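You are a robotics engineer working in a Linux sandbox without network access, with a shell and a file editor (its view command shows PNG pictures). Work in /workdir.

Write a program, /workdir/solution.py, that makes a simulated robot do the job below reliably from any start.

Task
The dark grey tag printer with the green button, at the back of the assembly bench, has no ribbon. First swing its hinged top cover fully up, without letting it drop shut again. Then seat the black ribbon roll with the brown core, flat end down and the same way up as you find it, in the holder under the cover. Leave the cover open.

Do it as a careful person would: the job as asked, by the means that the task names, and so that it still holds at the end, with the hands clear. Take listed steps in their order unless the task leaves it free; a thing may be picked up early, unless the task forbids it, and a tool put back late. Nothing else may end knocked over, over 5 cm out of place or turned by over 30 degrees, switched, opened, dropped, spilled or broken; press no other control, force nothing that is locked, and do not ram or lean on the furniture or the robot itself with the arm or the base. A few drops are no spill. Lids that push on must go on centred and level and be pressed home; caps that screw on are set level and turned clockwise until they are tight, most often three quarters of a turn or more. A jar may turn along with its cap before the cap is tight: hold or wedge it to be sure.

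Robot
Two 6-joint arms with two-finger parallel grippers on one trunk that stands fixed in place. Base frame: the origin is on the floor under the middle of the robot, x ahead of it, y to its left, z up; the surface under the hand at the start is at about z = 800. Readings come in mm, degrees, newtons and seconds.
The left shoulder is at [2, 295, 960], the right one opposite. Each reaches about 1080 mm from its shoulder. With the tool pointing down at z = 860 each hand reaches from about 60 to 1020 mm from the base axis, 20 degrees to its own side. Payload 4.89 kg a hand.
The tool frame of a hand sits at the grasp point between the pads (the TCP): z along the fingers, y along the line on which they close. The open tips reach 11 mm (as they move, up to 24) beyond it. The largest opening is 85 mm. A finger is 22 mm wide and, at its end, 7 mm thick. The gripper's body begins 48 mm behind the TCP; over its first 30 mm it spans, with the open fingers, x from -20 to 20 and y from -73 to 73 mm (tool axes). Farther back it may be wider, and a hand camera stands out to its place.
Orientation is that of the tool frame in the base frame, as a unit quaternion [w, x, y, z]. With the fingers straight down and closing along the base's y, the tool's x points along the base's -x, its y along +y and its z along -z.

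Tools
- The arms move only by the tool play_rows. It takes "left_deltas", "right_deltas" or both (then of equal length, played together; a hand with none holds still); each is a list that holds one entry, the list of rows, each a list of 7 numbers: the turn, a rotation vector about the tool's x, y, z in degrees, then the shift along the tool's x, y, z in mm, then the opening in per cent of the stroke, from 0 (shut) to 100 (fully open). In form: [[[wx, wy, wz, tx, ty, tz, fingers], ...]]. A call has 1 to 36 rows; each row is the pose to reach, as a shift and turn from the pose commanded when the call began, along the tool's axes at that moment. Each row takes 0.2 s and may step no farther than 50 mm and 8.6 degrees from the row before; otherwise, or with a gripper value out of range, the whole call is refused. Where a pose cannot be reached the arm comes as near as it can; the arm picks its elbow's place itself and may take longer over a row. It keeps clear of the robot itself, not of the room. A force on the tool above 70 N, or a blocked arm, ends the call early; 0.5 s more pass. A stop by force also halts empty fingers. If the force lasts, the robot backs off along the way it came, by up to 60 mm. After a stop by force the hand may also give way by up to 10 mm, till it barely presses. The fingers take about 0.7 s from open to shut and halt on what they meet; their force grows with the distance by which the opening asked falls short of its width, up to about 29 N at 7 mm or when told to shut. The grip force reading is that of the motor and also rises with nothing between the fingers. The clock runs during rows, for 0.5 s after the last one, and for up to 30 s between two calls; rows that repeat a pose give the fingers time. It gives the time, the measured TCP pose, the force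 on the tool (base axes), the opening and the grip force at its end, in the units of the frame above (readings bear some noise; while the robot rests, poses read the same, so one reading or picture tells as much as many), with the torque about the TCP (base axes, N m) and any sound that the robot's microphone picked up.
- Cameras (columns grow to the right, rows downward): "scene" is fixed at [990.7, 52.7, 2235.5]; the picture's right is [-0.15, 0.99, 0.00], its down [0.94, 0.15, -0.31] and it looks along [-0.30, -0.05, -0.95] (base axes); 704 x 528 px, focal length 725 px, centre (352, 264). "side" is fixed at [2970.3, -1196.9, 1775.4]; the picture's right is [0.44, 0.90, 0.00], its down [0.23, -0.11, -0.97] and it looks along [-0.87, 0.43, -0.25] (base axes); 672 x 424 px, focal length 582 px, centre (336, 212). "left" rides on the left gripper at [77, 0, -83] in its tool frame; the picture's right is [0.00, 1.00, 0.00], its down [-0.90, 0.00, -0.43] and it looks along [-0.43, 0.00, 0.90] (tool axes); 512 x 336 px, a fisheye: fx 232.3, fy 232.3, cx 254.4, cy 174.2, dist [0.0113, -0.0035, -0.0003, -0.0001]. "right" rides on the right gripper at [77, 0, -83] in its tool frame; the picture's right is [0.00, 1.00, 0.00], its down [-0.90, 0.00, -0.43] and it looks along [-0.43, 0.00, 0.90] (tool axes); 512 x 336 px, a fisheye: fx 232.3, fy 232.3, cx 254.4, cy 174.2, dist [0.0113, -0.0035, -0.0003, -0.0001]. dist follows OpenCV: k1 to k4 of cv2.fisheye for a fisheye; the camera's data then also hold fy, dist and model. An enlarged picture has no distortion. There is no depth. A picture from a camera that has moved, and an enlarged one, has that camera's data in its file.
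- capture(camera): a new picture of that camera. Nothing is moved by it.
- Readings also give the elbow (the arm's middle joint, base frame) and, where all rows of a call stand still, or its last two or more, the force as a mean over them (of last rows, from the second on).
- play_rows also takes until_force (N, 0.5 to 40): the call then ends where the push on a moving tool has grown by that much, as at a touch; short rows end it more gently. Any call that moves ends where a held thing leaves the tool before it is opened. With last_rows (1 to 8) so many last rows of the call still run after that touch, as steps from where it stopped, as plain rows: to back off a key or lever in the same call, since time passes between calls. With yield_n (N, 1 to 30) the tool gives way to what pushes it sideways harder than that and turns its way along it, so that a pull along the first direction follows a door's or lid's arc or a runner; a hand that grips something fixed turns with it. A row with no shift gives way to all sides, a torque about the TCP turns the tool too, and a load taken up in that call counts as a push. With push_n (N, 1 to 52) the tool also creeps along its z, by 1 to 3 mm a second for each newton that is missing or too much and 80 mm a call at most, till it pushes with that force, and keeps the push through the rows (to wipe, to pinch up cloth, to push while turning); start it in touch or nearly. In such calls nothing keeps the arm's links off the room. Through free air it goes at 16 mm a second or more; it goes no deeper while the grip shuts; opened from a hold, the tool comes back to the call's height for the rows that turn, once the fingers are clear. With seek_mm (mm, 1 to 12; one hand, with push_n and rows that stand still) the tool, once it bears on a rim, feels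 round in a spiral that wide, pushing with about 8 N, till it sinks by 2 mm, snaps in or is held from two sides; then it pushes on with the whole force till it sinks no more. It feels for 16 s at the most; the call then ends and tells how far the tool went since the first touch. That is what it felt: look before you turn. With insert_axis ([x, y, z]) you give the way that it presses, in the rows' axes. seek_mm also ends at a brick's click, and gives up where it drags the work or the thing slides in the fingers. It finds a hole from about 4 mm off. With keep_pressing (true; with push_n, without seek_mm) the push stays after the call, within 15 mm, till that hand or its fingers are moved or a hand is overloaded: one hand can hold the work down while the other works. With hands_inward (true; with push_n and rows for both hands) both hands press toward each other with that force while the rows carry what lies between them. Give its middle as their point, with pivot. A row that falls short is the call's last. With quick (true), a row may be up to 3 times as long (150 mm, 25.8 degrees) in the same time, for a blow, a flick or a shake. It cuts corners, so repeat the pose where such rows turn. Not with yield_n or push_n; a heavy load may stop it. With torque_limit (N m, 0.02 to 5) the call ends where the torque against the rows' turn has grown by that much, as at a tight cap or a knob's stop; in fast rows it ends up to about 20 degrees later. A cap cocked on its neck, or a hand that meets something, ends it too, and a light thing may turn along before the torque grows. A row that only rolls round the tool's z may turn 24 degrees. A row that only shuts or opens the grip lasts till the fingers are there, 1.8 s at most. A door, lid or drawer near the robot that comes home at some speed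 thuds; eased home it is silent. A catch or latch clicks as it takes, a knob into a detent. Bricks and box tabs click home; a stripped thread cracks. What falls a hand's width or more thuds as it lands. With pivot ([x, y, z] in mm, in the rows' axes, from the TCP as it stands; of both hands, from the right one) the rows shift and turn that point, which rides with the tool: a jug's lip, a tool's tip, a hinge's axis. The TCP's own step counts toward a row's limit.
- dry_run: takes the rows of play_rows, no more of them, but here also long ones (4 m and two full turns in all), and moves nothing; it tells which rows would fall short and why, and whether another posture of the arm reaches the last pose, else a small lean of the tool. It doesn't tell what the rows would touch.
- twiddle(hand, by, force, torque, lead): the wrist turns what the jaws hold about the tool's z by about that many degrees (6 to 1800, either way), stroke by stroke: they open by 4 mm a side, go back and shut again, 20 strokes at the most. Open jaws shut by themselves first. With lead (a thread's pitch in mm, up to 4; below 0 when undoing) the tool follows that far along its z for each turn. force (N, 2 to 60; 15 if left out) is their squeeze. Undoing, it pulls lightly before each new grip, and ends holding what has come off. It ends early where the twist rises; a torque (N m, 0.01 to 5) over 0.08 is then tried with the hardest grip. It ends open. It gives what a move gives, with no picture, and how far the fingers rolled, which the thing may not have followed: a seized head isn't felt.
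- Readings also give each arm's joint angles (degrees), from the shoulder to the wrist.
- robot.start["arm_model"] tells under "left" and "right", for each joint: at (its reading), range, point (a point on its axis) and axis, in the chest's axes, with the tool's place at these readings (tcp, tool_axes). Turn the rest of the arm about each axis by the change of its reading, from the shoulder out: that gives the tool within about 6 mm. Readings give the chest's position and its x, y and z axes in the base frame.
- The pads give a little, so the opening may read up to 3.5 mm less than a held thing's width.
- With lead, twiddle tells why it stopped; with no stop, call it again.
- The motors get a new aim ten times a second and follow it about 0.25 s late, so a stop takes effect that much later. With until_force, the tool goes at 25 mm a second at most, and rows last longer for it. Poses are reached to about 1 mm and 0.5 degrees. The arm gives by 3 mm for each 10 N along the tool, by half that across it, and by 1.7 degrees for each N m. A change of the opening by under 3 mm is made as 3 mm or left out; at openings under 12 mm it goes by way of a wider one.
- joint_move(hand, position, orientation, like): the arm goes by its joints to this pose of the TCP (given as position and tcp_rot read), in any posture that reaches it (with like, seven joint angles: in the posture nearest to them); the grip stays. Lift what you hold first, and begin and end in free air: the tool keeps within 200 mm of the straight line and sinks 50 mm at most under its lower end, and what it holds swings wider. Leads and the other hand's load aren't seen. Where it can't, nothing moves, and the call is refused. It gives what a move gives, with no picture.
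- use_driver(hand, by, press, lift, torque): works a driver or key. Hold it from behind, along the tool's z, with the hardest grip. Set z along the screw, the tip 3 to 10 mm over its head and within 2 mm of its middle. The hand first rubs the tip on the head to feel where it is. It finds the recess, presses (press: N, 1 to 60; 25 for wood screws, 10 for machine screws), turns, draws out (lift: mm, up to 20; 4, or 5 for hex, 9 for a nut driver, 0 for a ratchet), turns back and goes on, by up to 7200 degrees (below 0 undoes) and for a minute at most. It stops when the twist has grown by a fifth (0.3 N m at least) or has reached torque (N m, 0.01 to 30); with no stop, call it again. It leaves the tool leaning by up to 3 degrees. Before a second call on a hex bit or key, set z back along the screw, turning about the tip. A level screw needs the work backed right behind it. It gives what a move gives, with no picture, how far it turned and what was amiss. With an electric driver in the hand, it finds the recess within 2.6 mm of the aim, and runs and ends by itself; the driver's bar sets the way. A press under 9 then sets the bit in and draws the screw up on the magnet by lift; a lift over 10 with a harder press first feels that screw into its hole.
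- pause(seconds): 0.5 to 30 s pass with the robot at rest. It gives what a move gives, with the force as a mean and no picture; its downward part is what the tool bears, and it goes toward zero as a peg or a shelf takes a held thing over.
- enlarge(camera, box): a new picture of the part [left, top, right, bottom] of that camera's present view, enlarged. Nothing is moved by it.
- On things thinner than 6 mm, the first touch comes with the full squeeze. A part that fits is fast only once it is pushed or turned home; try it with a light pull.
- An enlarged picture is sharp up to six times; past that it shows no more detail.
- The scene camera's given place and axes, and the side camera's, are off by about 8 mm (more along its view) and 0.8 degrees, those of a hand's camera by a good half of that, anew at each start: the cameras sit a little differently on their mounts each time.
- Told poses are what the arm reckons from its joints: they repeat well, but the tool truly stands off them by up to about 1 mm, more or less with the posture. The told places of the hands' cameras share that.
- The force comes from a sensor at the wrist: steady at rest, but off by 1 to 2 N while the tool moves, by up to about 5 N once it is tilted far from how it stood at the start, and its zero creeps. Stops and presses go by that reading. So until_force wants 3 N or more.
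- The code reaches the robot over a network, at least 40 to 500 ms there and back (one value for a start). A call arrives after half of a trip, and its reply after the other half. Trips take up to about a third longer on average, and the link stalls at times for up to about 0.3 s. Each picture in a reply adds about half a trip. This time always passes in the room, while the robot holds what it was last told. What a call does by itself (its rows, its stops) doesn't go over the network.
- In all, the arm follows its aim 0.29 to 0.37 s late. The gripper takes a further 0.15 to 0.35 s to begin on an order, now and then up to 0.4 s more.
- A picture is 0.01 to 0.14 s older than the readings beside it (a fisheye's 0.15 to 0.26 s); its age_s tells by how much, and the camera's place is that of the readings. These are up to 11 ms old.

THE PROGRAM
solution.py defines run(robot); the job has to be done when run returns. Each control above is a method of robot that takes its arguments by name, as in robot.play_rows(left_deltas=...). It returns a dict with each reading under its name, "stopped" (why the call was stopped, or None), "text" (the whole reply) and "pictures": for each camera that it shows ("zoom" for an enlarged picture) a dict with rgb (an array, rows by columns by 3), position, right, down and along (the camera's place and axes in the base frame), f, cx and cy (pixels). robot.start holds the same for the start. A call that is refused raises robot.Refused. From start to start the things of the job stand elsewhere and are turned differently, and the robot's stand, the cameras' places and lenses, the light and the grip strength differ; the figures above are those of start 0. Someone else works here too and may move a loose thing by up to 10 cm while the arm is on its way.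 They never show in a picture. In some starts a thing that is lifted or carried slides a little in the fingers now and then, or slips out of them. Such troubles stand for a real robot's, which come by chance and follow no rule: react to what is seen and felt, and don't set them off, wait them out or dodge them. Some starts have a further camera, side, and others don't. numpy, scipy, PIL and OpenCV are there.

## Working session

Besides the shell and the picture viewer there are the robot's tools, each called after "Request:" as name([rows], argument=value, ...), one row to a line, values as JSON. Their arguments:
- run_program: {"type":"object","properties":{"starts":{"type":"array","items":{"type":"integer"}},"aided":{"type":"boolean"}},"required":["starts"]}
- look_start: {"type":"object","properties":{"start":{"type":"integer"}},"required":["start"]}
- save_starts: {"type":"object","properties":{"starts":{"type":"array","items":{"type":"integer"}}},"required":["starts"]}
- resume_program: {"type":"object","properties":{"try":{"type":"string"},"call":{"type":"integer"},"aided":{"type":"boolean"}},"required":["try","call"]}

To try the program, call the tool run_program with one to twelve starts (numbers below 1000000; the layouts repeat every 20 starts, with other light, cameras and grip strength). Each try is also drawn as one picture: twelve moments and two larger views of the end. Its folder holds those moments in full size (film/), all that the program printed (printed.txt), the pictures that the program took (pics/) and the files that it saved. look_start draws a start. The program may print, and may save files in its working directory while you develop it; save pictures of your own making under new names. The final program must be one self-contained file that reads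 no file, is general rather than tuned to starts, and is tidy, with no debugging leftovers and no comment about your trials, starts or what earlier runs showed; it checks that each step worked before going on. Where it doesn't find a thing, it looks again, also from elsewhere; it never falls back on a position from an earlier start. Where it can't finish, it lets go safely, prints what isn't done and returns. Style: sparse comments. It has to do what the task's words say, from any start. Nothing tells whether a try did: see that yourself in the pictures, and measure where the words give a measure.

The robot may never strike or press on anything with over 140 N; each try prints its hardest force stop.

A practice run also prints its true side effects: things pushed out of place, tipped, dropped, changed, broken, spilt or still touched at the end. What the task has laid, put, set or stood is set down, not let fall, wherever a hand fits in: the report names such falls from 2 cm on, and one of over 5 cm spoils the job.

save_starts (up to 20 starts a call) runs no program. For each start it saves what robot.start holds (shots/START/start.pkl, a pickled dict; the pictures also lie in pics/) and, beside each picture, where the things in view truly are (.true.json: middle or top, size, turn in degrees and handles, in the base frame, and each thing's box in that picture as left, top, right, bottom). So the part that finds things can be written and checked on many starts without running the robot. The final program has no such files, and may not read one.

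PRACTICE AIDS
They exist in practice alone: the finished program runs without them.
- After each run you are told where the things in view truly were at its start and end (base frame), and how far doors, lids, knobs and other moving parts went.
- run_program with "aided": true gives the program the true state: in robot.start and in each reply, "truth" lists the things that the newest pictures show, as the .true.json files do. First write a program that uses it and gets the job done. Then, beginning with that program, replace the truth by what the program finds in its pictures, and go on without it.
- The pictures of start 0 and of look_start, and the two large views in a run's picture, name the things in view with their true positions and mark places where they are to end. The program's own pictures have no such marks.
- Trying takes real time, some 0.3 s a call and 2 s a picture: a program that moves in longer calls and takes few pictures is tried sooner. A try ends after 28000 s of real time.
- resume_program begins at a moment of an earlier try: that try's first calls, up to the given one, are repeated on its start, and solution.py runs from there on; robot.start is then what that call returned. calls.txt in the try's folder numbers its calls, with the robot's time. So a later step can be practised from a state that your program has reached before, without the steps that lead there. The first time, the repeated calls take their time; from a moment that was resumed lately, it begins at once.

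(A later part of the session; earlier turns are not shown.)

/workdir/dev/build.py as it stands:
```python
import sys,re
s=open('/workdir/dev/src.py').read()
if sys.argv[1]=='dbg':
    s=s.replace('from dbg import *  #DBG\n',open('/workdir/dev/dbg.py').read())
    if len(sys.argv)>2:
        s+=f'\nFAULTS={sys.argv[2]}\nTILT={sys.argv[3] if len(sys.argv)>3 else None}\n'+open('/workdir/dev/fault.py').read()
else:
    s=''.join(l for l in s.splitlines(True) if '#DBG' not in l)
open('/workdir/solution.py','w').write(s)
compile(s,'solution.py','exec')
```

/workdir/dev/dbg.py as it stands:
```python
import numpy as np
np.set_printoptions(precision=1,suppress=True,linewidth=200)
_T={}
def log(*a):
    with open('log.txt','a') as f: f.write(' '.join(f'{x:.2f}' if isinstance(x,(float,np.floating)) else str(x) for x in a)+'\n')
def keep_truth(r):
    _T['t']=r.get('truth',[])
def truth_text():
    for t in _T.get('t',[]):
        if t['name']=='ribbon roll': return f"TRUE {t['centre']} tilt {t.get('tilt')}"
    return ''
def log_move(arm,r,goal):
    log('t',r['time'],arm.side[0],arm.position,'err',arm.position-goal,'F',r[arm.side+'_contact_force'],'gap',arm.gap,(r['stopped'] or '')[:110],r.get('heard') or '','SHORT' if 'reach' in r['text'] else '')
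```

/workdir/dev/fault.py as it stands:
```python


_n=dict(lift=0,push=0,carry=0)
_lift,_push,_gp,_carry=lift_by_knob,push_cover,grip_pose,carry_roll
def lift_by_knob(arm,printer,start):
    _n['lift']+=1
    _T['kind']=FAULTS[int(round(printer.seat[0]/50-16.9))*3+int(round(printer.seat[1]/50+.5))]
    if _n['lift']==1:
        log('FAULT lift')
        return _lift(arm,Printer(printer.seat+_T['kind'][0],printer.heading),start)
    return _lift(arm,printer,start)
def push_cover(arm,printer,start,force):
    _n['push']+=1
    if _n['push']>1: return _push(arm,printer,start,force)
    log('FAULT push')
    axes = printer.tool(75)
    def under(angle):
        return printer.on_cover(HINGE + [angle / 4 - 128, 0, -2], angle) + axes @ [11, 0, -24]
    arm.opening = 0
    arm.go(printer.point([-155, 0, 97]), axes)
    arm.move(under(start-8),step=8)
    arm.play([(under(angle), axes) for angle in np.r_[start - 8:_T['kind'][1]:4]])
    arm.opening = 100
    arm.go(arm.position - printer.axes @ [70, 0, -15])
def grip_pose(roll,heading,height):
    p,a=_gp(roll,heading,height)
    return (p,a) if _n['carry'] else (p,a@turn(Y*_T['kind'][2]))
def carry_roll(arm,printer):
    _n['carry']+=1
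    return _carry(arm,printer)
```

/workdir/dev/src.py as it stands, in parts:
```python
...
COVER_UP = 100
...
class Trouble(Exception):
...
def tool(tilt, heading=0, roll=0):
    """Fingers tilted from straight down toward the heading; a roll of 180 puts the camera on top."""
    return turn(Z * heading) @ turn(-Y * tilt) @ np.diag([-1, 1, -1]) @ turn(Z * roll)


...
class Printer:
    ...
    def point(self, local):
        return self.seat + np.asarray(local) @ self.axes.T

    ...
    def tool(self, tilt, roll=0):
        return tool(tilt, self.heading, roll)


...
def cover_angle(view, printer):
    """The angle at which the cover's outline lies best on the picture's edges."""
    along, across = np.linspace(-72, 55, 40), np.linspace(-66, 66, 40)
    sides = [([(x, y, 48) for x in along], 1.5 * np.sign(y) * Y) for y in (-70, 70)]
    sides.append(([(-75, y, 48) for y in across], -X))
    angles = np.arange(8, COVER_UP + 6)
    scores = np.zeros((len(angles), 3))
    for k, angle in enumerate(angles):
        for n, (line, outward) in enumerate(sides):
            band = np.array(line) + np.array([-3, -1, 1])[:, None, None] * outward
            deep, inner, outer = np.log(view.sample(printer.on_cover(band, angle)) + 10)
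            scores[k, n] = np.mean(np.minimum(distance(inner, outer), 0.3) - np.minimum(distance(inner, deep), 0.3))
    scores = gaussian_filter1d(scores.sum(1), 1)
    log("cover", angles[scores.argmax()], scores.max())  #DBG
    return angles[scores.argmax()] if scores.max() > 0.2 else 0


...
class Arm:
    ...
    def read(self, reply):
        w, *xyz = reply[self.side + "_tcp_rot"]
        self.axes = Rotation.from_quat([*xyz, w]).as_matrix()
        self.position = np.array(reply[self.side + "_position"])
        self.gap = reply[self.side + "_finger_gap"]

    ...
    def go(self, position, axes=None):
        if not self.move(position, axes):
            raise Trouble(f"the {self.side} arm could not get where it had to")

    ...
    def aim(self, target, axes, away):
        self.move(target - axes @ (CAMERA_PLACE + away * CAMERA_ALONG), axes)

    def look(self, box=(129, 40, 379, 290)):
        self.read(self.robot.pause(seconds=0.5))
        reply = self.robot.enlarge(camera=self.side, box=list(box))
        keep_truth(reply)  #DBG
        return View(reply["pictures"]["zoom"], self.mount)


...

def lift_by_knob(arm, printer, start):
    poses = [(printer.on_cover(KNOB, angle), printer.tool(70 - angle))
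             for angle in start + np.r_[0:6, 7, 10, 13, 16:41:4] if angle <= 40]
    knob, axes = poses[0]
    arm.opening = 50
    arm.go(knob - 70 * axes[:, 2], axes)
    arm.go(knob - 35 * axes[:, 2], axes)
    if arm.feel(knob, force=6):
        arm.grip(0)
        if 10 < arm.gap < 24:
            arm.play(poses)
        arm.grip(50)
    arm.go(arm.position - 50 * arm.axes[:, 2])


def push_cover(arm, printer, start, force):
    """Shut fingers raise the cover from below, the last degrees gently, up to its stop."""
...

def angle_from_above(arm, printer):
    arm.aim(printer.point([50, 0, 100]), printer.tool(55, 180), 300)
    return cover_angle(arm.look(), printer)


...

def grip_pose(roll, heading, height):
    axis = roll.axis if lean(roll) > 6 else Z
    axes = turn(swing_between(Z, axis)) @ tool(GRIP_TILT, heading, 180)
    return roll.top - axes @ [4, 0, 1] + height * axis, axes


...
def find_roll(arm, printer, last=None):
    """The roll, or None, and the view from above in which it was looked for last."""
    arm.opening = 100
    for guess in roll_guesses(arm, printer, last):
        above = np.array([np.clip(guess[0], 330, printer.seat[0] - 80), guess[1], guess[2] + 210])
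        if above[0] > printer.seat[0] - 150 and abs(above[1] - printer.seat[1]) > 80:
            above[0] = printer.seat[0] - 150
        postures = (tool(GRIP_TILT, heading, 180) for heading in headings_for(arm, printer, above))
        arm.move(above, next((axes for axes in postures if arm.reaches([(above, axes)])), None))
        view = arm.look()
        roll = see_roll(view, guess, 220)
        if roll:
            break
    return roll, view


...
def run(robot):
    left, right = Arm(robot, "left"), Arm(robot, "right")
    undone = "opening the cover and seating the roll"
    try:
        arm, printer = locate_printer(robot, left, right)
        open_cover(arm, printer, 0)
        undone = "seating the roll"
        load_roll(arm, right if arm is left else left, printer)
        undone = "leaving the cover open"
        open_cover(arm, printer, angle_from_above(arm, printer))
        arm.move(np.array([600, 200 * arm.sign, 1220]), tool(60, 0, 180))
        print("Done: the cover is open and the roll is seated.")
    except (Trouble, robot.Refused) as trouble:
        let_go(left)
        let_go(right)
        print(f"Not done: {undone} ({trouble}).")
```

```bash
cd /workdir/dev; python3 - <<'E'
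s=open('src.py').read()
def rep(a,b):
    global s
    assert s.count(a)==1,a
    s=s.replace(a,b)
def between(a,b,new):
    global s
    s=s[:s.index(a)]+new+s[s.index(b):]
between('def angle_from_above','def grip_pose','''def angle_from_front(arm, printer):
    arm.go(printer.point([-155, 0, 175]), printer.tool(50))
    return cover_angle(arm.look(), printer)


def check_cover(arm, printer):
    """The cover's angle, from above or, where that view does not show it raised, from the front."""
    arm.aim(printer.point([50, 0, 100]), printer.tool(55, 180), 300)
    return cover_angle(arm.look(), printer) or angle_from_front(arm, printer)


def open_cover(arm, printer, angle):
    for attempt in range(6):
        if angle < 26:
            lift_by_knob(arm, printer, angle)
            angle = angle_from_front(arm, printer)
        elif angle < COVER_UP - 4:
            push_cover(arm, printer, angle, 3 + 2 * attempt)
            angle = check_cover(arm, printer)
    if angle < COVER_UP - 4:
        raise Trouble("the cover would not go fully up")


''')
rep("open_cover(arm, printer, angle_from_above(arm, printer))","open_cover(arm, printer, check_cover(arm, printer))")
rep('''def lift_by_knob(arm, printer, start):
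''','''def lift_by_knob(arm, printer, start):
    """Raises the cover far enough for the fingers to get under it; the hinge holds it there."""
''')
rep('''    """The angle at which the cover's outline lies best on the picture's edges."""''','''    """The angle at which the cover's outline lies best on the picture's edges; 0 if it is not seen raised."""''')
rep('''    """The roll, or None, and the view from above in which it was looked for last."""''','''    """The roll, or None, and the last view from above."""''')
open('src.py','w').write(s)
E
python3 build.py final; cd ..; awk 'length>120' solution.py; python3 -m pyflakes solution.py 2>&1 | head; grep -nE "log\(|DBG|truth|open\(" solution.py; wc -l solution.py; sed -n '/^def see_roll/,$p' solution.py
```

```text
python3.13: No module named pyflakes
205:            deep, inner, outer = np.log(view.sample(printer.on_cover(band, angle)) + 10)
641 solution.py
def see_roll(view, near, reach, axis=Z):
    """The roll in a close view, also where it is nearer or farther than thought, or None."""
    tops = [fit_top(view, spot, axis) for scale in (0.62, 0.7, 0.79, 0.89, 1, 1.12)
            for spot in spot_rolls(view, view.eye + scale * (near - view.eye), scale * reach, axis)[:3]]
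    tops = [top for top in tops if top[2] > BENCH + 25 and shows_roll(view, top, axis)]
    if not tops:
        return None
    top = max(tops, key=lambda top: warmth(view, top, axis))
    axis = fit_axis(view, top, axis)
    return Roll(fit_top(view, top, axis), axis)


def lean(roll):
    return np.linalg.norm(swing_between(Z, roll.axis))


def clutter(view, points):
    """The share of these points at which no bare green bench is seen."""
    red, green, blue = view.sample(points).T
    return np.mean(green < np.maximum(1.2 * red, blue) + 3)


def free_spot(view):
    disc = np.concatenate([radius * spokes(Z) for radius in (10, 30, 50, 70)])
    spots = [np.array([x, y, BENCH]) for x in range(300, 700, 20) for y in (0, -60, 60)]
    return min(spots, key=lambda spot: clutter(view, spot + disc))


class Arm:
    def __init__(self, robot, side):
        self.robot, self.side = robot, side
        self.sign = 1 if side == "left" else -1
        self.mount = np.zeros(6)
        self.opening = 100
        self.read(robot.start)

    def read(self, reply):
        w, *xyz = reply[self.side + "_tcp_rot"]
        self.axes = Rotation.from_quat([*xyz, w]).as_matrix()
        self.position = np.array(reply[self.side + "_position"])
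        self.gap = reply[self.side + "_finger_gap"]

    def rows(self, poses):
        rows = [np.r_[turn_between(self.axes, axes), (position - self.position) @ self.axes, self.opening].tolist()
                for position, axes in poses]
        return {self.side + "_deltas": [rows]}

    def path(self, position, axes, step):
        swing = swing_between(self.axes[:, 2], axes[:, 2])
        twist = turn_between(turn(swing) @ self.axes, axes)[2]
        # The wrist can make half a turn only one way round.
        way = self.sign * np.sign(axes[0, 0])
        if twist * way < -135:
            twist += 360 * way
        count = int(max(distance(position, self.position) / step, np.hypot(np.linalg.norm(swing), twist) / 8)) + 1
        return [(self.position + (position - self.position) * t, turn(swing * t) @ self.axes @ turn(Z * twist * t))
                for t in np.arange(1, count + 1) / count]

    def play(self, poses, **options):
        """Whether the hand got to the last pose without a stop."""
        for first in range(0, len(poses), 36):
            reply = self.robot.play_rows(**self.rows(poses[first:first + 36]), **options)
            self.read(reply)
            if reply["stopped"] or distance(self.position, poses[first:first + 36][-1][0]) > 10:
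                return False
        return True

    def move(self, position, axes=None, step=35, **options):
        return self.play(self.path(position, self.axes if axes is None else axes, step), **options)

    def go(self, position, axes=None):
        if not self.move(position, axes):
            raise Trouble(f"the {self.side} arm could not get where it had to")

    def rise(self, level):
        return self.move(np.r_[self.position[:2], max(self.position[2], level)], step=25)

    def feel(self, position, axes=None, force=4):
        return self.move(position, axes, step=2.5, until_force=force)

    def grip(self, opening):
        self.opening = opening
        self.play([(self.position, self.axes)])

    def holds_roll(self):
        return self.opening == 0 and 45 < self.gap < 60

    def reaches(self, poses):
        return "fall short" not in self.robot.dry_run(**self.rows(poses))["text"]

    def park(self):
        self.go(np.array([330, 600 * self.sign, 1250]), tool(0))

    def aim(self, target, axes, away):
        self.move(target - axes @ (CAMERA_PLACE + away * CAMERA_ALONG), axes)

    def look(self, box=(129, 40, 379, 290)):
        self.read(self.robot.pause(seconds=0.5))
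        reply = self.robot.enlarge(camera=self.side, box=list(box))
        return View(reply["pictures"]["zoom"], self.mount)


def wide_views(robot, left, right):
    yield View(robot.start["pictures"]["scene"])
    left.park()
    right.park()
    yield View(robot.capture(camera="scene")["pictures"]["scene"])
    for arm, y in ((left, 0), (right, -200), (left, 250)):
        (right if arm is left else left).park()
        arm.aim(np.array([880, y, BENCH + 150]), tool(15), 520)
        yield arm.look()


def survey_printer(arm, printer):
    views = []
    for target, tilt, roll, away in (([-35, -30, 20], 15, 0, 270), ([-35, -55, 20], 35, 180, 250),
                                     ([-65, -35, 10], 30, 0, 230), ([-35, -20, 20], 25, -90, 270)):
        arm.aim(printer.point(target), printer.tool(tilt, roll), away)
        views.append(arm.look())
        printer = spot_printer(views[-1], printer.seat, 100) or printer
    printer, arm.mount = fit_printer(views, printer) or (None, arm.mount)
    return printer


def locate_printer(robot, left, right):
    """The printer and the arm on its side."""
    for view in wide_views(robot, left, right):
        printer = spot_printer(view)
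        for _ in range(2):
            if printer:
                arm, other = (left, right) if printer.seat[1] >= 0 else (right, left)
                other.park()
                printer = survey_printer(arm, printer)
            if printer and printer.seat[1] * arm.sign > -15:
                return arm, printer
    raise Trouble("the printer was not found")


def lift_by_knob(arm, printer, start):
    """Raises the cover far enough for the fingers to get under it; the hinge holds it there."""
    poses = [(printer.on_cover(KNOB, angle), printer.tool(70 - angle))
             for angle in start + np.r_[0:6, 7, 10, 13, 16:41:4] if angle <= 40]
    knob, axes = poses[0]
    arm.opening = 50
    arm.go(knob - 70 * axes[:, 2], axes)
    arm.go(knob - 35 * axes[:, 2], axes)
    if arm.feel(knob, force=6):
        arm.grip(0)
        if 10 < arm.gap < 24:
            arm.play(poses)
        arm.grip(50)
    arm.go(arm.position - 50 * arm.axes[:, 2])


def push_cover(arm, printer, start, force):
    """Shut fingers raise the cover from below, the last degrees gently, up to its stop."""
    axes = printer.tool(75)

    def under(angle):
        return printer.on_cover(HINGE + [angle / 4 - 128, 0, -2], angle) + axes @ [11, 0, -24]

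    arm.opening = 0
    arm.go(printer.point([-155, 0, 97]), axes)
    if (arm.move(under(start - 8), step=5, until_force=6)
            and arm.play([(under(angle), axes) for angle in np.r_[start - 8:90:4, 92]])):
        arm.feel(under(COVER_UP + 4), force=force)
    arm.opening = 100
    arm.go(arm.position - printer.axes @ [70, 0, -15])


def angle_from_front(arm, printer):
    arm.go(printer.point([-155, 0, 175]), printer.tool(50))
    return cover_angle(arm.look(), printer)


def check_cover(arm, printer):
    """The cover's angle, from above or, where that view does not show it raised, from the front."""
    arm.aim(printer.point([50, 0, 100]), printer.tool(55, 180), 300)
    return cover_angle(arm.look(), printer) or angle_from_front(arm, printer)


def open_cover(arm, printer, angle):
    for attempt in range(6):
        if angle < 26:
            lift_by_knob(arm, printer, angle)
            angle = angle_from_front(arm, printer)
        elif angle < COVER_UP - 4:
            push_cover(arm, printer, angle, 3 + 2 * attempt)
            angle = check_cover(arm, printer)
    if angle < COVER_UP - 4:
        raise Trouble("the cover would not go fully up")


def grip_pose(roll, heading, height):
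    axis = roll.axis if lean(roll) > 6 else Z
    axes = turn(swing_between(Z, axis)) @ tool(GRIP_TILT, heading, 180)
    return roll.top - axes @ [4, 0, 1] + height * axis, axes


def headings_for(arm, printer, point):
    """Directions for the fingers to lean toward at this point, the easiest for the arm first."""
    if printer.local(point)[0] > -130:
        return [printer.heading + arm.sign * heading for heading in (0, 20, -15)]
    return sorted(arm.sign * np.arange(-40, 101, 20), key=lambda heading: abs(heading - point[1] / 6))


def grip_heading(arm, printer, roll, view, failed=()):
    """The heading in reach that has the most room for the open fingers, or None."""
    fingers = [(x, side * y, -ROLL_HEIGHT / 2) for x in range(-10, 21, 5) for y in range(38, 55, 4) for side in (-1, 1)]

    def drawbacks(heading):
        return failed.count(heading), round(5 * clutter(view, roll.top + np.array(fingers) @ turn(Z * heading).T))

    return next((heading for heading in sorted(headings_for(arm, printer, roll.top), key=drawbacks)
                 if arm.reaches([grip_pose(roll, heading, height) for height in GRIP_STAGES])), None)


def stand_by(arm, printer):
    arm.rise(printer.seat[2] + 120)
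    arm.move(printer.point([-170, 0, 170]), printer.tool(GRIP_TILT, 180))


def roll_guesses(arm, printer, last):
    level = printer.seat[2] - HOLDER_ABOVE_BENCH + ROLL_HEIGHT
    if last is not None:
        yield np.r_[last[:2], level]
    stand_by(arm, printer)
    for picture in (arm.robot.capture(camera="scene")["pictures"]["scene"], arm.robot.start["pictures"]["scene"]):
        yield from spot_rolls(View(picture), np.array([520, 0, level]), 450)[:2]
    for x, y in ((400, -180), (330, 0), (330, 200), (400, 320), (640, 260), (640, 0), (900, 0)):
        yield np.array([x, y * arm.sign, level])


def find_roll(arm, printer, last=None):
    """The roll, or None, and the last view from above."""
    arm.opening = 100
    for guess in roll_guesses(arm, printer, last):
        above = np.array([np.clip(guess[0], 330, printer.seat[0] - 80), guess[1], guess[2] + 210])
        if above[0] > printer.seat[0] - 150 and abs(above[1] - printer.seat[1]) > 80:
            above[0] = printer.seat[0] - 150
        postures = (tool(GRIP_TILT, heading, 180) for heading in headings_for(arm, printer, above))
        arm.move(above, next((axes for axes in postures if arm.reaches([(above, axes)])), None))
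        view = arm.look()
        roll = see_roll(view, guess, 220)
        if roll:
            break
    return roll, view


def pick_roll(arm, printer, roll, view):
    """Comes down in stages and shuts the fingers only round a roll that is still where it was seen."""
    failed = []
    for _ in range(6):
        heading = grip_heading(arm, printer, roll, view, failed) if roll else None
        if heading is None:
            break
        for height in GRIP_STAGES:
            position, axes = grip_pose(roll, heading, height)
            arrived = (arm.move if height else arm.feel)(position, axes) and distance(arm.position, position) < 5
            before, roll = roll, see_roll(arm.look(), roll.top, 130, roll.axis)
            moved = roll is None or distance(roll.top[:2], before.top[:2]) > 4
            if moved or not arrived:
                break
        else:
            arm.grip(0)
            if arm.holds_roll():
                return True
            arm.grip(100)
        failed = [] if moved else failed + [heading]
        arm.rise(before.top[2] + GRIP_STAGES[0])
        view = arm.look()
        roll = see_roll(view, before.top, 150)
    return False


def carry_roll(arm, printer):
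    """Low over the bench, then up in front of the printer."""
    stops = [printer.point(stop) for stop in ([-200, 0, 7], [-140, 0, 105], [-4, 0, 105])]
    if printer.local(arm.position)[0] > -200:
        stops = stops[-1:]
    return (arm.rise(max(stops[0][2], arm.position[2] + 30))
            and all(arm.holds_roll() and arm.move(stop, printer.tool(GRIP_TILT, 180), step=25) for stop in stops))


def seat_roll(arm, printer):
    """Stands the held roll on the holder's floor and lets go; where it meets the rim, it tries a little aside."""
    for x, y in ((0, 0), (0, 0), (3, 0), (-3, 0), (0, 3), (0, -3)):
        for height in (24, 18, -5):
            roll = see_roll(arm.look(), arm.position, 20)
            if roll is None or not arm.holds_roll():
                return False
            upright = turn(swing_between(roll.axis, Z) * (height > 0 and lean(roll) > 2))
            to_foot = upright @ (roll.top - ROLL_HEIGHT * roll.axis - arm.position)
            target = printer.point([x, y, height]) - to_foot
            arrived = arm.move(target, upright @ arm.axes, step=15) if height > 0 else arm.feel(target)
        if arm.holds_roll() and printer.local(arm.position + to_foot)[2] < 4:
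            arm.grip(80)
            return True
        arm.rise(arm.position[2] + 12)
    return False


def is_seated(roll, printer):
    offset = printer.local(roll.top) - ROLL_HEIGHT * Z
    return np.all(abs(offset) < [5, 5, 8]) and lean(roll) < 6


def put_down(arm, printer, position, axes):
    arm.rise(printer.seat[2] + 120)
    arm.move(np.r_[position[:2], arm.position[2]], axes, step=25)
    arm.move(position + 35 * Z, axes, step=25)
    arm.feel(position - 20 * Z)
    arm.grip(100)


def bring_over(helper, arm, printer):
    """The other hand stands the roll on a free spot in the middle of the bench, which both hands reach."""
    stand_by(arm, printer)
    arm.park()
    spot = free_spot(View(arm.robot.capture(camera="scene")["pictures"]["scene"]))
    if not pick_roll(helper, printer, *find_roll(helper, printer)):
        raise Trouble("neither hand could find it standing and take it")
    put_down(helper, printer, spot + ROLL_HEIGHT * Z, tool(GRIP_TILT, 0, 180))
    stand_by(helper, printer)
    helper.park()


def load_roll(arm, helper, printer):
    roll, view = find_roll(arm, printer)
    for _ in range(5):
        if roll is None or grip_heading(arm, printer, roll, view) is None:
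            bring_over(helper, arm, printer)
            roll, view = find_roll(arm, printer)
        set_down = False
        if pick_roll(arm, printer, roll, view):
            found_at = arm.position, arm.axes
            try:
                set_down = carry_roll(arm, printer) and seat_roll(arm, printer)
            finally:
                if arm.holds_roll():
                    put_down(arm, printer, *found_at)
        arm.rise(printer.seat[2] + 120)
        roll, view = find_roll(arm, printer, arm.position)
        if set_down and roll and is_seated(roll, printer):
            return
    raise Trouble("it would not go into the holder")


def let_go(arm):
    """Backs a hand that is still down at the work out along its fingers, then up."""
    if arm.position[2] < BENCH + 300:
        if arm.gap > 5:
            arm.grip(max(arm.opening, 60))
        arm.move(arm.position - 60 * arm.axes[:, 2])
        arm.rise(BENCH + 300)


def run(robot):
    left, right = Arm(robot, "left"), Arm(robot, "right")
    undone = "opening the cover and seating the roll"
    try:
        arm, printer = locate_printer(robot, left, right)
        open_cover(arm, printer, 0)
        undone = "seating the roll"
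        load_roll(arm, right if arm is left else left, printer)
        undone = "leaving the cover open"
        open_cover(arm, printer, check_cover(arm, printer))
        arm.move(np.array([600, 200 * arm.sign, 1220]), tool(60, 0, 180))
        print("Done: the cover is open and the roll is seated.")
    except (Trouble, robot.Refused) as trouble:
        let_go(left)
        let_go(right)
        print(f"Not done: {undone} ({trouble}).")
```

```bash
cd /workdir/dev; cat src.py
```

```text
"""Opens the tag printer's cover and seats the ribbon roll in the holder under it."""
from collections import namedtuple

import cv2
import numpy as np
from scipy.ndimage import gaussian_filter1d, maximum_filter
from scipy.optimize import least_squares
from scipy.spatial.transform import Rotation
from dbg import *  #DBG

X, Y, Z = np.eye(3)
BENCH = 800
CAMERA_PLACE = np.array([77, 0, -83])
CAMERA_ALONG = np.array([-0.43, 0, 0.903])

# The printer, in mm from the middle of the holder's floor: x toward the hinge, y to the left.
HOLDER_ABOVE_BENCH = 103
HINGE = np.array([75, 0, 51])
KNOB = np.array([-59, 0, 75])
BUTTON = np.array([-45, -95, 4])
COVER_UP = 100
# Its RIBBON label, PRINT label and display: middle, direction of the short side, size.
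PLATES = [(np.array([15, 0, 51.5]), X, np.array([60.1, 16])),
          (np.array([-64.5, -95.1, -7.3]), X, np.array([30.2, 8])),
          (np.array([-108, 10, -31.2]), Z, np.array([90.4, 22]))]

ROLL_HEIGHT = 40
CORE_RADIUS = 13.9
HOLE_RADIUS = 11.6
# The holder is too far away for a hand that points straight down.
GRIP_TILT = 30
GRIP_STAGES = (110, 28, 0)

Roll = namedtuple("Roll", "top axis")


class Trouble(Exception):
    pass


def turn(vector):
    return Rotation.from_rotvec(np.radians(vector)).as_matrix()


def turn_between(first, second):
    return np.degrees(Rotation.from_matrix(first.T @ second).as_rotvec())


def swing_between(first, second):
    normal = np.cross(first, second)
    return normal * np.degrees(np.arctan2(np.linalg.norm(normal), first @ second)) / (np.linalg.norm(normal) + 1e-12)


def tool(tilt, heading=0, roll=0):
    """Fingers tilted from straight down toward the heading; a roll of 180 puts the camera on top."""
    return turn(Z * heading) @ turn(-Y * tilt) @ np.diag([-1, 1, -1]) @ turn(Z * roll)


def distance(a, b):
    return np.linalg.norm(a - b, axis=-1)


def spokes(axis, count=40):
    u = np.cross(Y, axis) / np.linalg.norm(np.cross(Y, axis))
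    angles = np.linspace(0, 2 * np.pi, count, endpoint=False)[:, None]
    return np.cos(angles) * u + np.sin(angles) * np.cross(axis, u)


class View:
    """A picture, with its camera's pose corrected by a shift and a turn on the mount."""

    def __init__(self, picture, mount=np.zeros(6)):
        self.picture = picture
        self.rgb = picture["rgb"].astype(np.float32)
        self.centre = np.array([picture["cx"], picture["cy"]]) - 0.5
        self.remount(mount)

    def remount(self, mount):
        axes = np.array([self.picture[name] for name in ("right", "down", "along")], float).T
        self.eye = np.array(self.picture["position"]) + axes @ mount[:3]
        self.axes = axes @ turn(mount[3:])

    def project(self, points):
        local = (points - self.eye) @ self.axes
        return local[..., :2] / np.maximum(local[..., 2:], 1e-3) * self.picture["f"] + self.centre

    def sample(self, points):
        pixels = self.project(points).reshape(-1, points.shape[-2], 2).astype(np.float32)
        return cv2.remap(self.rgb, pixels, None, cv2.INTER_LINEAR).reshape(points.shape)

    def flatten(self, middle, u, v, half_size, step):
        us, vs = (np.arange(-half, half, step) for half in half_size)
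        points = middle + us[None, :, None] * u + vs[:, None, None] * v
        return self.sample(points), points

    def onto_plane(self, points, origin, normal):
        rays = points - self.eye
        return self.eye + rays * ((origin - self.eye) @ normal / (rays @ normal))[..., None]


class Printer:
    def __init__(self, seat, heading):
        self.seat, self.heading, self.axes = seat, heading, turn(Z * heading)

    def point(self, local):
        return self.seat + np.asarray(local) @ self.axes.T

    def local(self, point):
        return (point - self.seat) @ self.axes

    def on_cover(self, local, angle):
        return self.point(HINGE + (local - HINGE) @ turn(Y * angle).T)

    def tool(self, tilt, roll=0):
        return tool(tilt, self.heading, roll)


def find_plates(view, middle, u, v, size, margin, step):
    """The two ends of each bright rectangle of this size in a plane, the most distinct first."""
    image, points = view.flatten(middle, u, v, size / 2 + margin, step)
    grey = cv2.GaussianBlur(image.mean(2), (0, 0), 0.8)
    groups = []
    for level in range(40, 245, 10):
        for contour in cv2.findContours((grey > level).astype(np.uint8), cv2.RETR_LIST, cv2.CHAIN_APPROX_SIMPLE)[0]:
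            (column, row), sides, angle = cv2.minAreaRect(contour)
            found = (np.sort(sides)[::-1] + 0.5) * step
            if (np.any(abs(found - size) > 0.12 * size + 1.5 * step + 0.5)
                    or cv2.contourArea(cv2.convexHull(contour)) < 0.85 * np.prod(sides)):
                continue
            angle = np.radians(angle + 90 * (sides[0] < sides[1]))
            half = (u * np.cos(angle) + v * np.sin(angle)) * np.copysign(found[0] / 2, np.cos(angle))
            ends = points[0, 0] + (column * u + row * v) * step + np.array([-half, half])
            group = next((group for group in groups if distance(group[0], ends).max() < 8), None)
            if group:
                group.append(ends)
            else:
                groups.append([ends])
    return [np.median(group, 0) for group in sorted(groups, key=len, reverse=True)]


def spot_printer(view, middle=np.array([850, 0, BENCH + HOLDER_ABOVE_BENCH]), margin=550):
    """Looks for a white label of the right size on a plain grey cover."""
    label, _, size = PLATES[0]
    cover = np.array([(x, y, label[2]) for x in (-25, -5, 35, 55) for y in range(-56, 57, 8)])
    for ends in find_plates(view, middle + Z * label[2], Y, X, size, margin, 1):
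        along = ends[1] - ends[0]
        heading = np.degrees(np.arctan2(-along[0], along[1]))
        printer = Printer(ends.mean(0) - turn(Z * heading) @ label, heading)
        colours = view.sample(printer.point(cover))
        grey = colours.mean(1)
        level = np.median(grey) + 1
        white = np.percentile(view.sample(np.linspace(*ends, 60)).mean(1), 80)
        if (white > 1.3 * level and np.percentile(abs(grey - level), 70) < 0.22 * level
                and np.median(np.ptp(colours, axis=1)) < 0.4 * level):
            return printer
    return None


def fit_printer(views, printer):
    """Finds the printer's pose and the hand camera's mount together, from its plates seen from several sides."""
    values = np.r_[printer.seat, printer.heading, np.zeros(6)]

    def misses(values):
        guess = Printer(values[:3], values[3])
        for view in views:
            view.remount(values[4:])
        errors = [(view.project(guess.point(local)) - pixels).ravel() * scale for view, local, pixels, scale in marks]
        return np.r_[np.concatenate(errors), values[4:] / [15, 15, 15, 1.5, 1.5, 1.5]]

    for margin in (22, 10, 6):
        marks = []
        for view in views:
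            for middle, across, size in PLATES:
                centre, u, v = printer.point(middle), printer.axes @ Y, printer.axes @ across
                away = distance(view.eye, centre)
                if (view.eye - centre) @ np.cross(u, v) > -0.3 * away:
                    continue
                for ends in find_plates(view, centre, u, v, size, margin, 0.25)[:1]:
                    local = middle + np.outer([-0.5, 0.5], Y * size[0])
                    marks.append((view, local, view.project(ends), away / view.picture["f"]))
        if len(marks) < len(views):
            return None
        values = least_squares(misses, values, loss="soft_l1", f_scale=0.6).x
        errors = abs(misses(values)[:-6]).reshape(-1, 4).max(1)
        printer = Printer(values[:3], values[3])
    log("fit", values, errors)  #DBG
    if np.sum(errors < 1.5) < len(views) + 2 or not any(shows_button(view, printer) for view in views):
        return None
    return printer, values[4:]


def shows_button(view, printer):
    red, green, blue = view.sample(printer.point(BUTTON + 5 * spokes(Z))).mean(0)
    return green > 1.2 * max(red, blue)


def cover_angle(view, printer):
    """The angle at which the cover's outline lies best on the picture's edges; 0 if it is not seen raised."""
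    along, across = np.linspace(-72, 55, 40), np.linspace(-66, 66, 40)
    sides = [([(x, y, 48) for x in along], 1.5 * np.sign(y) * Y) for y in (-70, 70)]
    sides.append(([(-75, y, 48) for y in across], -X))
    angles = np.arange(8, COVER_UP + 6)
    scores = np.zeros((len(angles), 3))
    for k, angle in enumerate(angles):
        for n, (line, outward) in enumerate(sides):
            band = np.array(line) + np.array([-3, -1, 1])[:, None, None] * outward
            deep, inner, outer = np.log(view.sample(printer.on_cover(band, angle)) + 10)
            scores[k, n] = np.mean(np.minimum(distance(inner, outer), 0.3) - np.minimum(distance(inner, deep), 0.3))
    scores = gaussian_filter1d(scores.sum(1), 1)
    log("cover", angles[scores.argmax()], scores.max())  #DBG
    return angles[scores.argmax()] if scores.max() > 0.2 else 0


def brownness(rgb):
    return (rgb[..., 0] - rgb[..., 2]) / (rgb.sum(-1) + 30)


def warmth(view, top, axis, radius=12.7):
    red, _, blue = view.sample(top + radius * spokes(axis)).T
    return np.median(red - blue)


def shows_roll(view, top, axis):
    """Whether a brown ring lies there, with a hole in it and colourless ribbon all round it."""
    colours = view.sample(top + np.array([4, 8, 12.7, 18, 21, 24])[:, None, None] * spokes(axis))
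    hole, core, ribbon = colours[:2], colours[2], colours[3:].mean(0)
    good = (brownness(core) - np.maximum(brownness(ribbon), -0.02) > 0.05) & (abs(brownness(ribbon)) < 0.15)
    return (good.mean() > 0.72 and np.median(core[:, 0]) > 1.4 * np.percentile(hole[..., 0], 25)
            and warmth(view, top, axis) > max(warmth(view, top, axis, radius) for radius in (15.5, 18)))


def spot_rolls(view, middle, reach, axis=Z):
    """Places on the plane through the given point that look like the roll's top, the best first."""
    image, points = view.flatten(middle, *spokes(axis, 4)[:2], (reach + 27, reach + 27), 1)
    radius = np.hypot(*np.mgrid[-25:26, -25:26])
    core, ribbon = abs(radius - 12.7) < 1.5, abs(radius - 21) < 4
    brown = brownness(image)
    score = (cv2.filter2D(np.clip(brown, -0.1, 0.25), -1, core / core.sum())
             - cv2.filter2D(np.maximum(brown, -brown / 2), -1, ribbon / ribbon.sum()))
    peaks = (score == maximum_filter(score, 15)) & (score > 0.02)
    return [top for top in points[peaks][np.argsort(-score[peaks])][:60] if shows_roll(view, top, axis)]


def fit_top(view, top, axis):
    """Refines the middle of the roll's top, its distance too, from the outer edge of the core."""
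    outward, plane = spokes(axis), spokes(axis, 4)[:2]
    for slack in (4, 2.5, 1.5):
        radii = CORE_RADIUS + np.arange(-slack, slack, 0.05)
        red = view.sample(top + radii[None, :, None] * outward[:, None])[..., 0]
        edge = outward * radii[gaussian_filter1d(red, 6, axis=1, order=1, mode="nearest").argmin(1), None]
        *shift, radius = least_squares(lambda circle: distance(edge, circle[:2] @ plane) - circle[2],
                                       [0, 0, CORE_RADIUS], loss="soft_l1", f_scale=0.2).x
        top = view.eye + (top + shift @ plane - view.eye) * CORE_RADIUS / radius
    return top


def fit_axis(view, top, first_guess):
    """The roll's axis, from the part of its hole that can be seen through."""
    axis = first_guess
    for span in (24, 5, 2):
        points = top + np.sqrt(np.linspace(0.02, 0.8, 16))[:, None, None] * HOLE_RADIUS * spokes(axis, 50)
        brown = brownness(view.sample(points)).ravel()
        brown -= brown.mean()
        foot = top - ROLL_HEIGHT * axis
        feet = foot + span / 10 * np.mgrid[-10:11, -10:11].reshape(2, -1).T @ spokes(axis, 4)[:2]
        wall = distance(view.onto_plane(points, foot, axis).reshape(-1, 3), feet[:, None]) > HOLE_RADIUS
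        match = wall @ brown / (np.linalg.norm(brown) * (wall.std(1) + 0.03) * np.sqrt(len(brown)) + 1e-6)
        axis = (top - feet[match.argmax()]) / distance(top, feet[match.argmax()])
    log("axis", swing_between(Z, axis), match.max())  #DBG
    return axis if match.max() > 0.7 else first_guess


def see_roll(view, near, reach, axis=Z):
    """The roll in a close view, also where it is nearer or farther than thought, or None."""
    tops = [fit_top(view, spot, axis) for scale in (0.62, 0.7, 0.79, 0.89, 1, 1.12)
            for spot in spot_rolls(view, view.eye + scale * (near - view.eye), scale * reach, axis)[:3]]
    tops = [top for top in tops if top[2] > BENCH + 25 and shows_roll(view, top, axis)]
    if not tops:
        log("no roll near", near, truth_text())  #DBG
        return None
    top = max(tops, key=lambda top: warmth(view, top, axis))
    axis = fit_axis(view, top, axis)
    log("roll", fit_top(view, top, axis), len(tops), truth_text())  #DBG
    return Roll(fit_top(view, top, axis), axis)


def lean(roll):
    return np.linalg.norm(swing_between(Z, roll.axis))


def clutter(view, points):
    """The share of these points at which no bare green bench is seen."""
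    red, green, blue = view.sample(points).T
    return np.mean(green < np.maximum(1.2 * red, blue) + 3)


def free_spot(view):
    disc = np.concatenate([radius * spokes(Z) for radius in (10, 30, 50, 70)])
    spots = [np.array([x, y, BENCH]) for x in range(300, 700, 20) for y in (0, -60, 60)]
    return min(spots, key=lambda spot: clutter(view, spot + disc))


class Arm:
    def __init__(self, robot, side):
        self.robot, self.side = robot, side
        self.sign = 1 if side == "left" else -1
        self.mount = np.zeros(6)
        self.opening = 100
        self.read(robot.start)

    def read(self, reply):
        w, *xyz = reply[self.side + "_tcp_rot"]
        self.axes = Rotation.from_quat([*xyz, w]).as_matrix()
        self.position = np.array(reply[self.side + "_position"])
        self.gap = reply[self.side + "_finger_gap"]

    def rows(self, poses):
        rows = [np.r_[turn_between(self.axes, axes), (position - self.position) @ self.axes, self.opening].tolist()
                for position, axes in poses]
        return {self.side + "_deltas": [rows]}

    def path(self, position, axes, step):
        swing = swing_between(self.axes[:, 2], axes[:, 2])
        twist = turn_between(turn(swing) @ self.axes, axes)[2]
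        # The wrist can make half a turn only one way round.
        way = self.sign * np.sign(axes[0, 0])
        if twist * way < -135:
            twist += 360 * way
        count = int(max(distance(position, self.position) / step, np.hypot(np.linalg.norm(swing), twist) / 8)) + 1
        return [(self.position + (position - self.position) * t, turn(swing * t) @ self.axes @ turn(Z * twist * t))
                for t in np.arange(1, count + 1) / count]

    def play(self, poses, **options):
        """Whether the hand got to the last pose without a stop."""
        for first in range(0, len(poses), 36):
            reply = self.robot.play_rows(**self.rows(poses[first:first + 36]), **options)
            self.read(reply)
            log_move(self, reply, poses[first:first + 36][-1][0])  #DBG
            if reply["stopped"] or distance(self.position, poses[first:first + 36][-1][0]) > 10:
                return False
        return True

    def move(self, position, axes=None, step=35, **options):
        return self.play(self.path(position, self.axes if axes is None else axes, step), **options)

    def go(self, position, axes=None):
        if not self.move(position, axes):
            raise Trouble(f"the {self.side} arm could not get where it had to")

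    def rise(self, level):
        return self.move(np.r_[self.position[:2], max(self.position[2], level)], step=25)

    def feel(self, position, axes=None, force=4):
        return self.move(position, axes, step=2.5, until_force=force)

    def grip(self, opening):
        self.opening = opening
        self.play([(self.position, self.axes)])

    def holds_roll(self):
        return self.opening == 0 and 45 < self.gap < 60

    def reaches(self, poses):
        return "fall short" not in self.robot.dry_run(**self.rows(poses))["text"]

    def park(self):
        self.go(np.array([330, 600 * self.sign, 1250]), tool(0))

    def aim(self, target, axes, away):
        self.move(target - axes @ (CAMERA_PLACE + away * CAMERA_ALONG), axes)

    def look(self, box=(129, 40, 379, 290)):
        self.read(self.robot.pause(seconds=0.5))
        reply = self.robot.enlarge(camera=self.side, box=list(box))
        keep_truth(reply)  #DBG
        return View(reply["pictures"]["zoom"], self.mount)


def wide_views(robot, left, right):
    yield View(robot.start["pictures"]["scene"])
    left.park()
    right.park()
    yield View(robot.capture(camera="scene")["pictures"]["scene"])
    for arm, y in ((left, 0), (right, -200), (left, 250)):
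        (right if arm is left else left).park()
        arm.aim(np.array([880, y, BENCH + 150]), tool(15), 520)
        yield arm.look()


def survey_printer(arm, printer):
    views = []
    for target, tilt, roll, away in (([-35, -30, 20], 15, 0, 270), ([-35, -55, 20], 35, 180, 250),
                                     ([-65, -35, 10], 30, 0, 230), ([-35, -20, 20], 25, -90, 270)):
        arm.aim(printer.point(target), printer.tool(tilt, roll), away)
        views.append(arm.look())
        printer = spot_printer(views[-1], printer.seat, 100) or printer
    printer, arm.mount = fit_printer(views, printer) or (None, arm.mount)
    return printer


def locate_printer(robot, left, right):
    """The printer and the arm on its side."""
    for view in wide_views(robot, left, right):
        printer = spot_printer(view)
        for _ in range(2):
            if printer:
                arm, other = (left, right) if printer.seat[1] >= 0 else (right, left)
                other.park()
                printer = survey_printer(arm, printer)
            if printer and printer.seat[1] * arm.sign > -15:
                return arm, printer
    raise Trouble("the printer was not found")


def lift_by_knob(arm, printer, start):
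    """Raises the cover far enough for the fingers to get under it; the hinge holds it there."""
    poses = [(printer.on_cover(KNOB, angle), printer.tool(70 - angle))
             for angle in start + np.r_[0:6, 7, 10, 13, 16:41:4] if angle <= 40]
    knob, axes = poses[0]
    arm.opening = 50
    arm.go(knob - 70 * axes[:, 2], axes)
    arm.go(knob - 35 * axes[:, 2], axes)
    if arm.feel(knob, force=6):
        arm.grip(0)
        if 10 < arm.gap < 24:
            arm.play(poses)
        arm.grip(50)
    arm.go(arm.position - 50 * arm.axes[:, 2])


def push_cover(arm, printer, start, force):
    """Shut fingers raise the cover from below, the last degrees gently, up to its stop."""
    axes = printer.tool(75)

    def under(angle):
        return printer.on_cover(HINGE + [angle / 4 - 128, 0, -2], angle) + axes @ [11, 0, -24]

    arm.opening = 0
    arm.go(printer.point([-155, 0, 97]), axes)
    if (arm.move(under(start - 8), step=5, until_force=6)
            and arm.play([(under(angle), axes) for angle in np.r_[start - 8:90:4, 92]])):
        arm.feel(under(COVER_UP + 4), force=force)
    arm.opening = 100
    arm.go(arm.position - printer.axes @ [70, 0, -15])


def angle_from_front(arm, printer):
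    arm.go(printer.point([-155, 0, 175]), printer.tool(50))
    return cover_angle(arm.look(), printer)


def check_cover(arm, printer):
    """The cover's angle, from above or, where that view does not show it raised, from the front."""
    arm.aim(printer.point([50, 0, 100]), printer.tool(55, 180), 300)
    return cover_angle(arm.look(), printer) or angle_from_front(arm, printer)


def open_cover(arm, printer, angle):
    for attempt in range(6):
        if angle < 26:
            lift_by_knob(arm, printer, angle)
            angle = angle_from_front(arm, printer)
        elif angle < COVER_UP - 4:
            push_cover(arm, printer, angle, 3 + 2 * attempt)
            angle = check_cover(arm, printer)
    if angle < COVER_UP - 4:
        raise Trouble("the cover would not go fully up")


def grip_pose(roll, heading, height):
    axis = roll.axis if lean(roll) > 6 else Z
    axes = turn(swing_between(Z, axis)) @ tool(GRIP_TILT, heading, 180)
    return roll.top - axes @ [4, 0, 1] + height * axis, axes


def headings_for(arm, printer, point):
    """Directions for the fingers to lean toward at this point, the easiest for the arm first."""
    if printer.local(point)[0] > -130:
        return [printer.heading + arm.sign * heading for heading in (0, 20, -15)]
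    return sorted(arm.sign * np.arange(-40, 101, 20), key=lambda heading: abs(heading - point[1] / 6))


def grip_heading(arm, printer, roll, view, failed=()):
    """The heading in reach that has the most room for the open fingers, or None."""
    fingers = [(x, side * y, -ROLL_HEIGHT / 2) for x in range(-10, 21, 5) for y in range(38, 55, 4) for side in (-1, 1)]

    def drawbacks(heading):
        return failed.count(heading), round(5 * clutter(view, roll.top + np.array(fingers) @ turn(Z * heading).T))

    return next((heading for heading in sorted(headings_for(arm, printer, roll.top), key=drawbacks)
                 if arm.reaches([grip_pose(roll, heading, height) for height in GRIP_STAGES])), None)


def stand_by(arm, printer):
    arm.rise(printer.seat[2] + 120)
    arm.move(printer.point([-170, 0, 170]), printer.tool(GRIP_TILT, 180))


def roll_guesses(arm, printer, last):
    level = printer.seat[2] - HOLDER_ABOVE_BENCH + ROLL_HEIGHT
    if last is not None:
        yield np.r_[last[:2], level]
    stand_by(arm, printer)
    for picture in (arm.robot.capture(camera="scene")["pictures"]["scene"], arm.robot.start["pictures"]["scene"]):
        yield from spot_rolls(View(picture), np.array([520, 0, level]), 450)[:2]
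    for x, y in ((400, -180), (330, 0), (330, 200), (400, 320), (640, 260), (640, 0), (900, 0)):
        yield np.array([x, y * arm.sign, level])


def find_roll(arm, printer, last=None):
    """The roll, or None, and the last view from above."""
    arm.opening = 100
    for guess in roll_guesses(arm, printer, last):
        above = np.array([np.clip(guess[0], 330, printer.seat[0] - 80), guess[1], guess[2] + 210])
        if above[0] > printer.seat[0] - 150 and abs(above[1] - printer.seat[1]) > 80:
            above[0] = printer.seat[0] - 150
        postures = (tool(GRIP_TILT, heading, 180) for heading in headings_for(arm, printer, above))
        arm.move(above, next((axes for axes in postures if arm.reaches([(above, axes)])), None))
        view = arm.look()
        roll = see_roll(view, guess, 220)
        if roll:
            break
    return roll, view


def pick_roll(arm, printer, roll, view):
    """Comes down in stages and shuts the fingers only round a roll that is still where it was seen."""
    failed = []
    for _ in range(6):
        heading = grip_heading(arm, printer, roll, view, failed) if roll else None
        if heading is None:
            break
        for height in GRIP_STAGES:
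            position, axes = grip_pose(roll, heading, height)
            arrived = (arm.move if height else arm.feel)(position, axes) and distance(arm.position, position) < 5
            before, roll = roll, see_roll(arm.look(), roll.top, 130, roll.axis)
            moved = roll is None or distance(roll.top[:2], before.top[:2]) > 4
            if moved or not arrived:
                break
        else:
            arm.grip(0)
            if arm.holds_roll():
                return True
            arm.grip(100)
        failed = [] if moved else failed + [heading]
        arm.rise(before.top[2] + GRIP_STAGES[0])
        view = arm.look()
        roll = see_roll(view, before.top, 150)
    return False


def carry_roll(arm, printer):
    """Low over the bench, then up in front of the printer."""
    stops = [printer.point(stop) for stop in ([-200, 0, 7], [-140, 0, 105], [-4, 0, 105])]
    if printer.local(arm.position)[0] > -200:
        stops = stops[-1:]
    return (arm.rise(max(stops[0][2], arm.position[2] + 30))
            and all(arm.holds_roll() and arm.move(stop, printer.tool(GRIP_TILT, 180), step=25) for stop in stops))


def seat_roll(arm, printer):
    """Stands the held roll on the holder's floor and lets go; where it meets the rim, it tries a little aside."""
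    for x, y in ((0, 0), (0, 0), (3, 0), (-3, 0), (0, 3), (0, -3)):
        for height in (24, 18, -5):
            roll = see_roll(arm.look(), arm.position, 20)
            if roll is None or not arm.holds_roll():
                return False
            upright = turn(swing_between(roll.axis, Z) * (height > 0 and lean(roll) > 2))
            to_foot = upright @ (roll.top - ROLL_HEIGHT * roll.axis - arm.position)
            target = printer.point([x, y, height]) - to_foot
            arrived = arm.move(target, upright @ arm.axes, step=15) if height > 0 else arm.feel(target)
        log("foot", printer.local(arm.position + to_foot), arrived)  #DBG
        if arm.holds_roll() and printer.local(arm.position + to_foot)[2] < 4:
            arm.grip(80)
            return True
        arm.rise(arm.position[2] + 12)
    return False


def is_seated(roll, printer):
    offset = printer.local(roll.top) - ROLL_HEIGHT * Z
    return np.all(abs(offset) < [5, 5, 8]) and lean(roll) < 6


def put_down(arm, printer, position, axes):
    arm.rise(printer.seat[2] + 120)
    arm.move(np.r_[position[:2], arm.position[2]], axes, step=25)
    arm.move(position + 35 * Z, axes, step=25)
    arm.feel(position - 20 * Z)
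    arm.grip(100)


def bring_over(helper, arm, printer):
    """The other hand stands the roll on a free spot in the middle of the bench, which both hands reach."""
    stand_by(arm, printer)
    arm.park()
    spot = free_spot(View(arm.robot.capture(camera="scene")["pictures"]["scene"]))
    if not pick_roll(helper, printer, *find_roll(helper, printer)):
        raise Trouble("neither hand could find it standing and take it")
    put_down(helper, printer, spot + ROLL_HEIGHT * Z, tool(GRIP_TILT, 0, 180))
    stand_by(helper, printer)
    helper.park()


def load_roll(arm, helper, printer):
    roll, view = find_roll(arm, printer)
    for _ in range(5):
        if roll is None or grip_heading(arm, printer, roll, view) is None:
            bring_over(helper, arm, printer)
            roll, view = find_roll(arm, printer)
        set_down = False
        if pick_roll(arm, printer, roll, view):
            found_at = arm.position, arm.axes
            try:
                set_down = carry_roll(arm, printer) and seat_roll(arm, printer)
            finally:
                if arm.holds_roll():
                    put_down(arm, printer, *found_at)
        arm.rise(printer.seat[2] + 120)
        roll, view = find_roll(arm, printer, arm.position)
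        if set_down and roll and is_seated(roll, printer):
            return
    raise Trouble("it would not go into the holder")


def let_go(arm):
    """Backs a hand that is still down at the work out along its fingers, then up."""
    if arm.position[2] < BENCH + 300:
        if arm.gap > 5:
            arm.grip(max(arm.opening, 60))
        arm.move(arm.position - 60 * arm.axes[:, 2])
        arm.rise(BENCH + 300)


def run(robot):
    left, right = Arm(robot, "left"), Arm(robot, "right")
    undone = "opening the cover and seating the roll"
    try:
        arm, printer = locate_printer(robot, left, right)
        open_cover(arm, printer, 0)
        undone = "seating the roll"
        load_roll(arm, right if arm is left else left, printer)
        undone = "leaving the cover open"
        open_cover(arm, printer, check_cover(arm, printer))
        arm.move(np.array([600, 200 * arm.sign, 1220]), tool(60, 0, 180))
        print("Done: the cover is open and the roll is seated.")
    except (Trouble, robot.Refused) as trouble:
        let_go(left)
        let_go(right)
        print(f"Not done: {undone} ({trouble}).")
```

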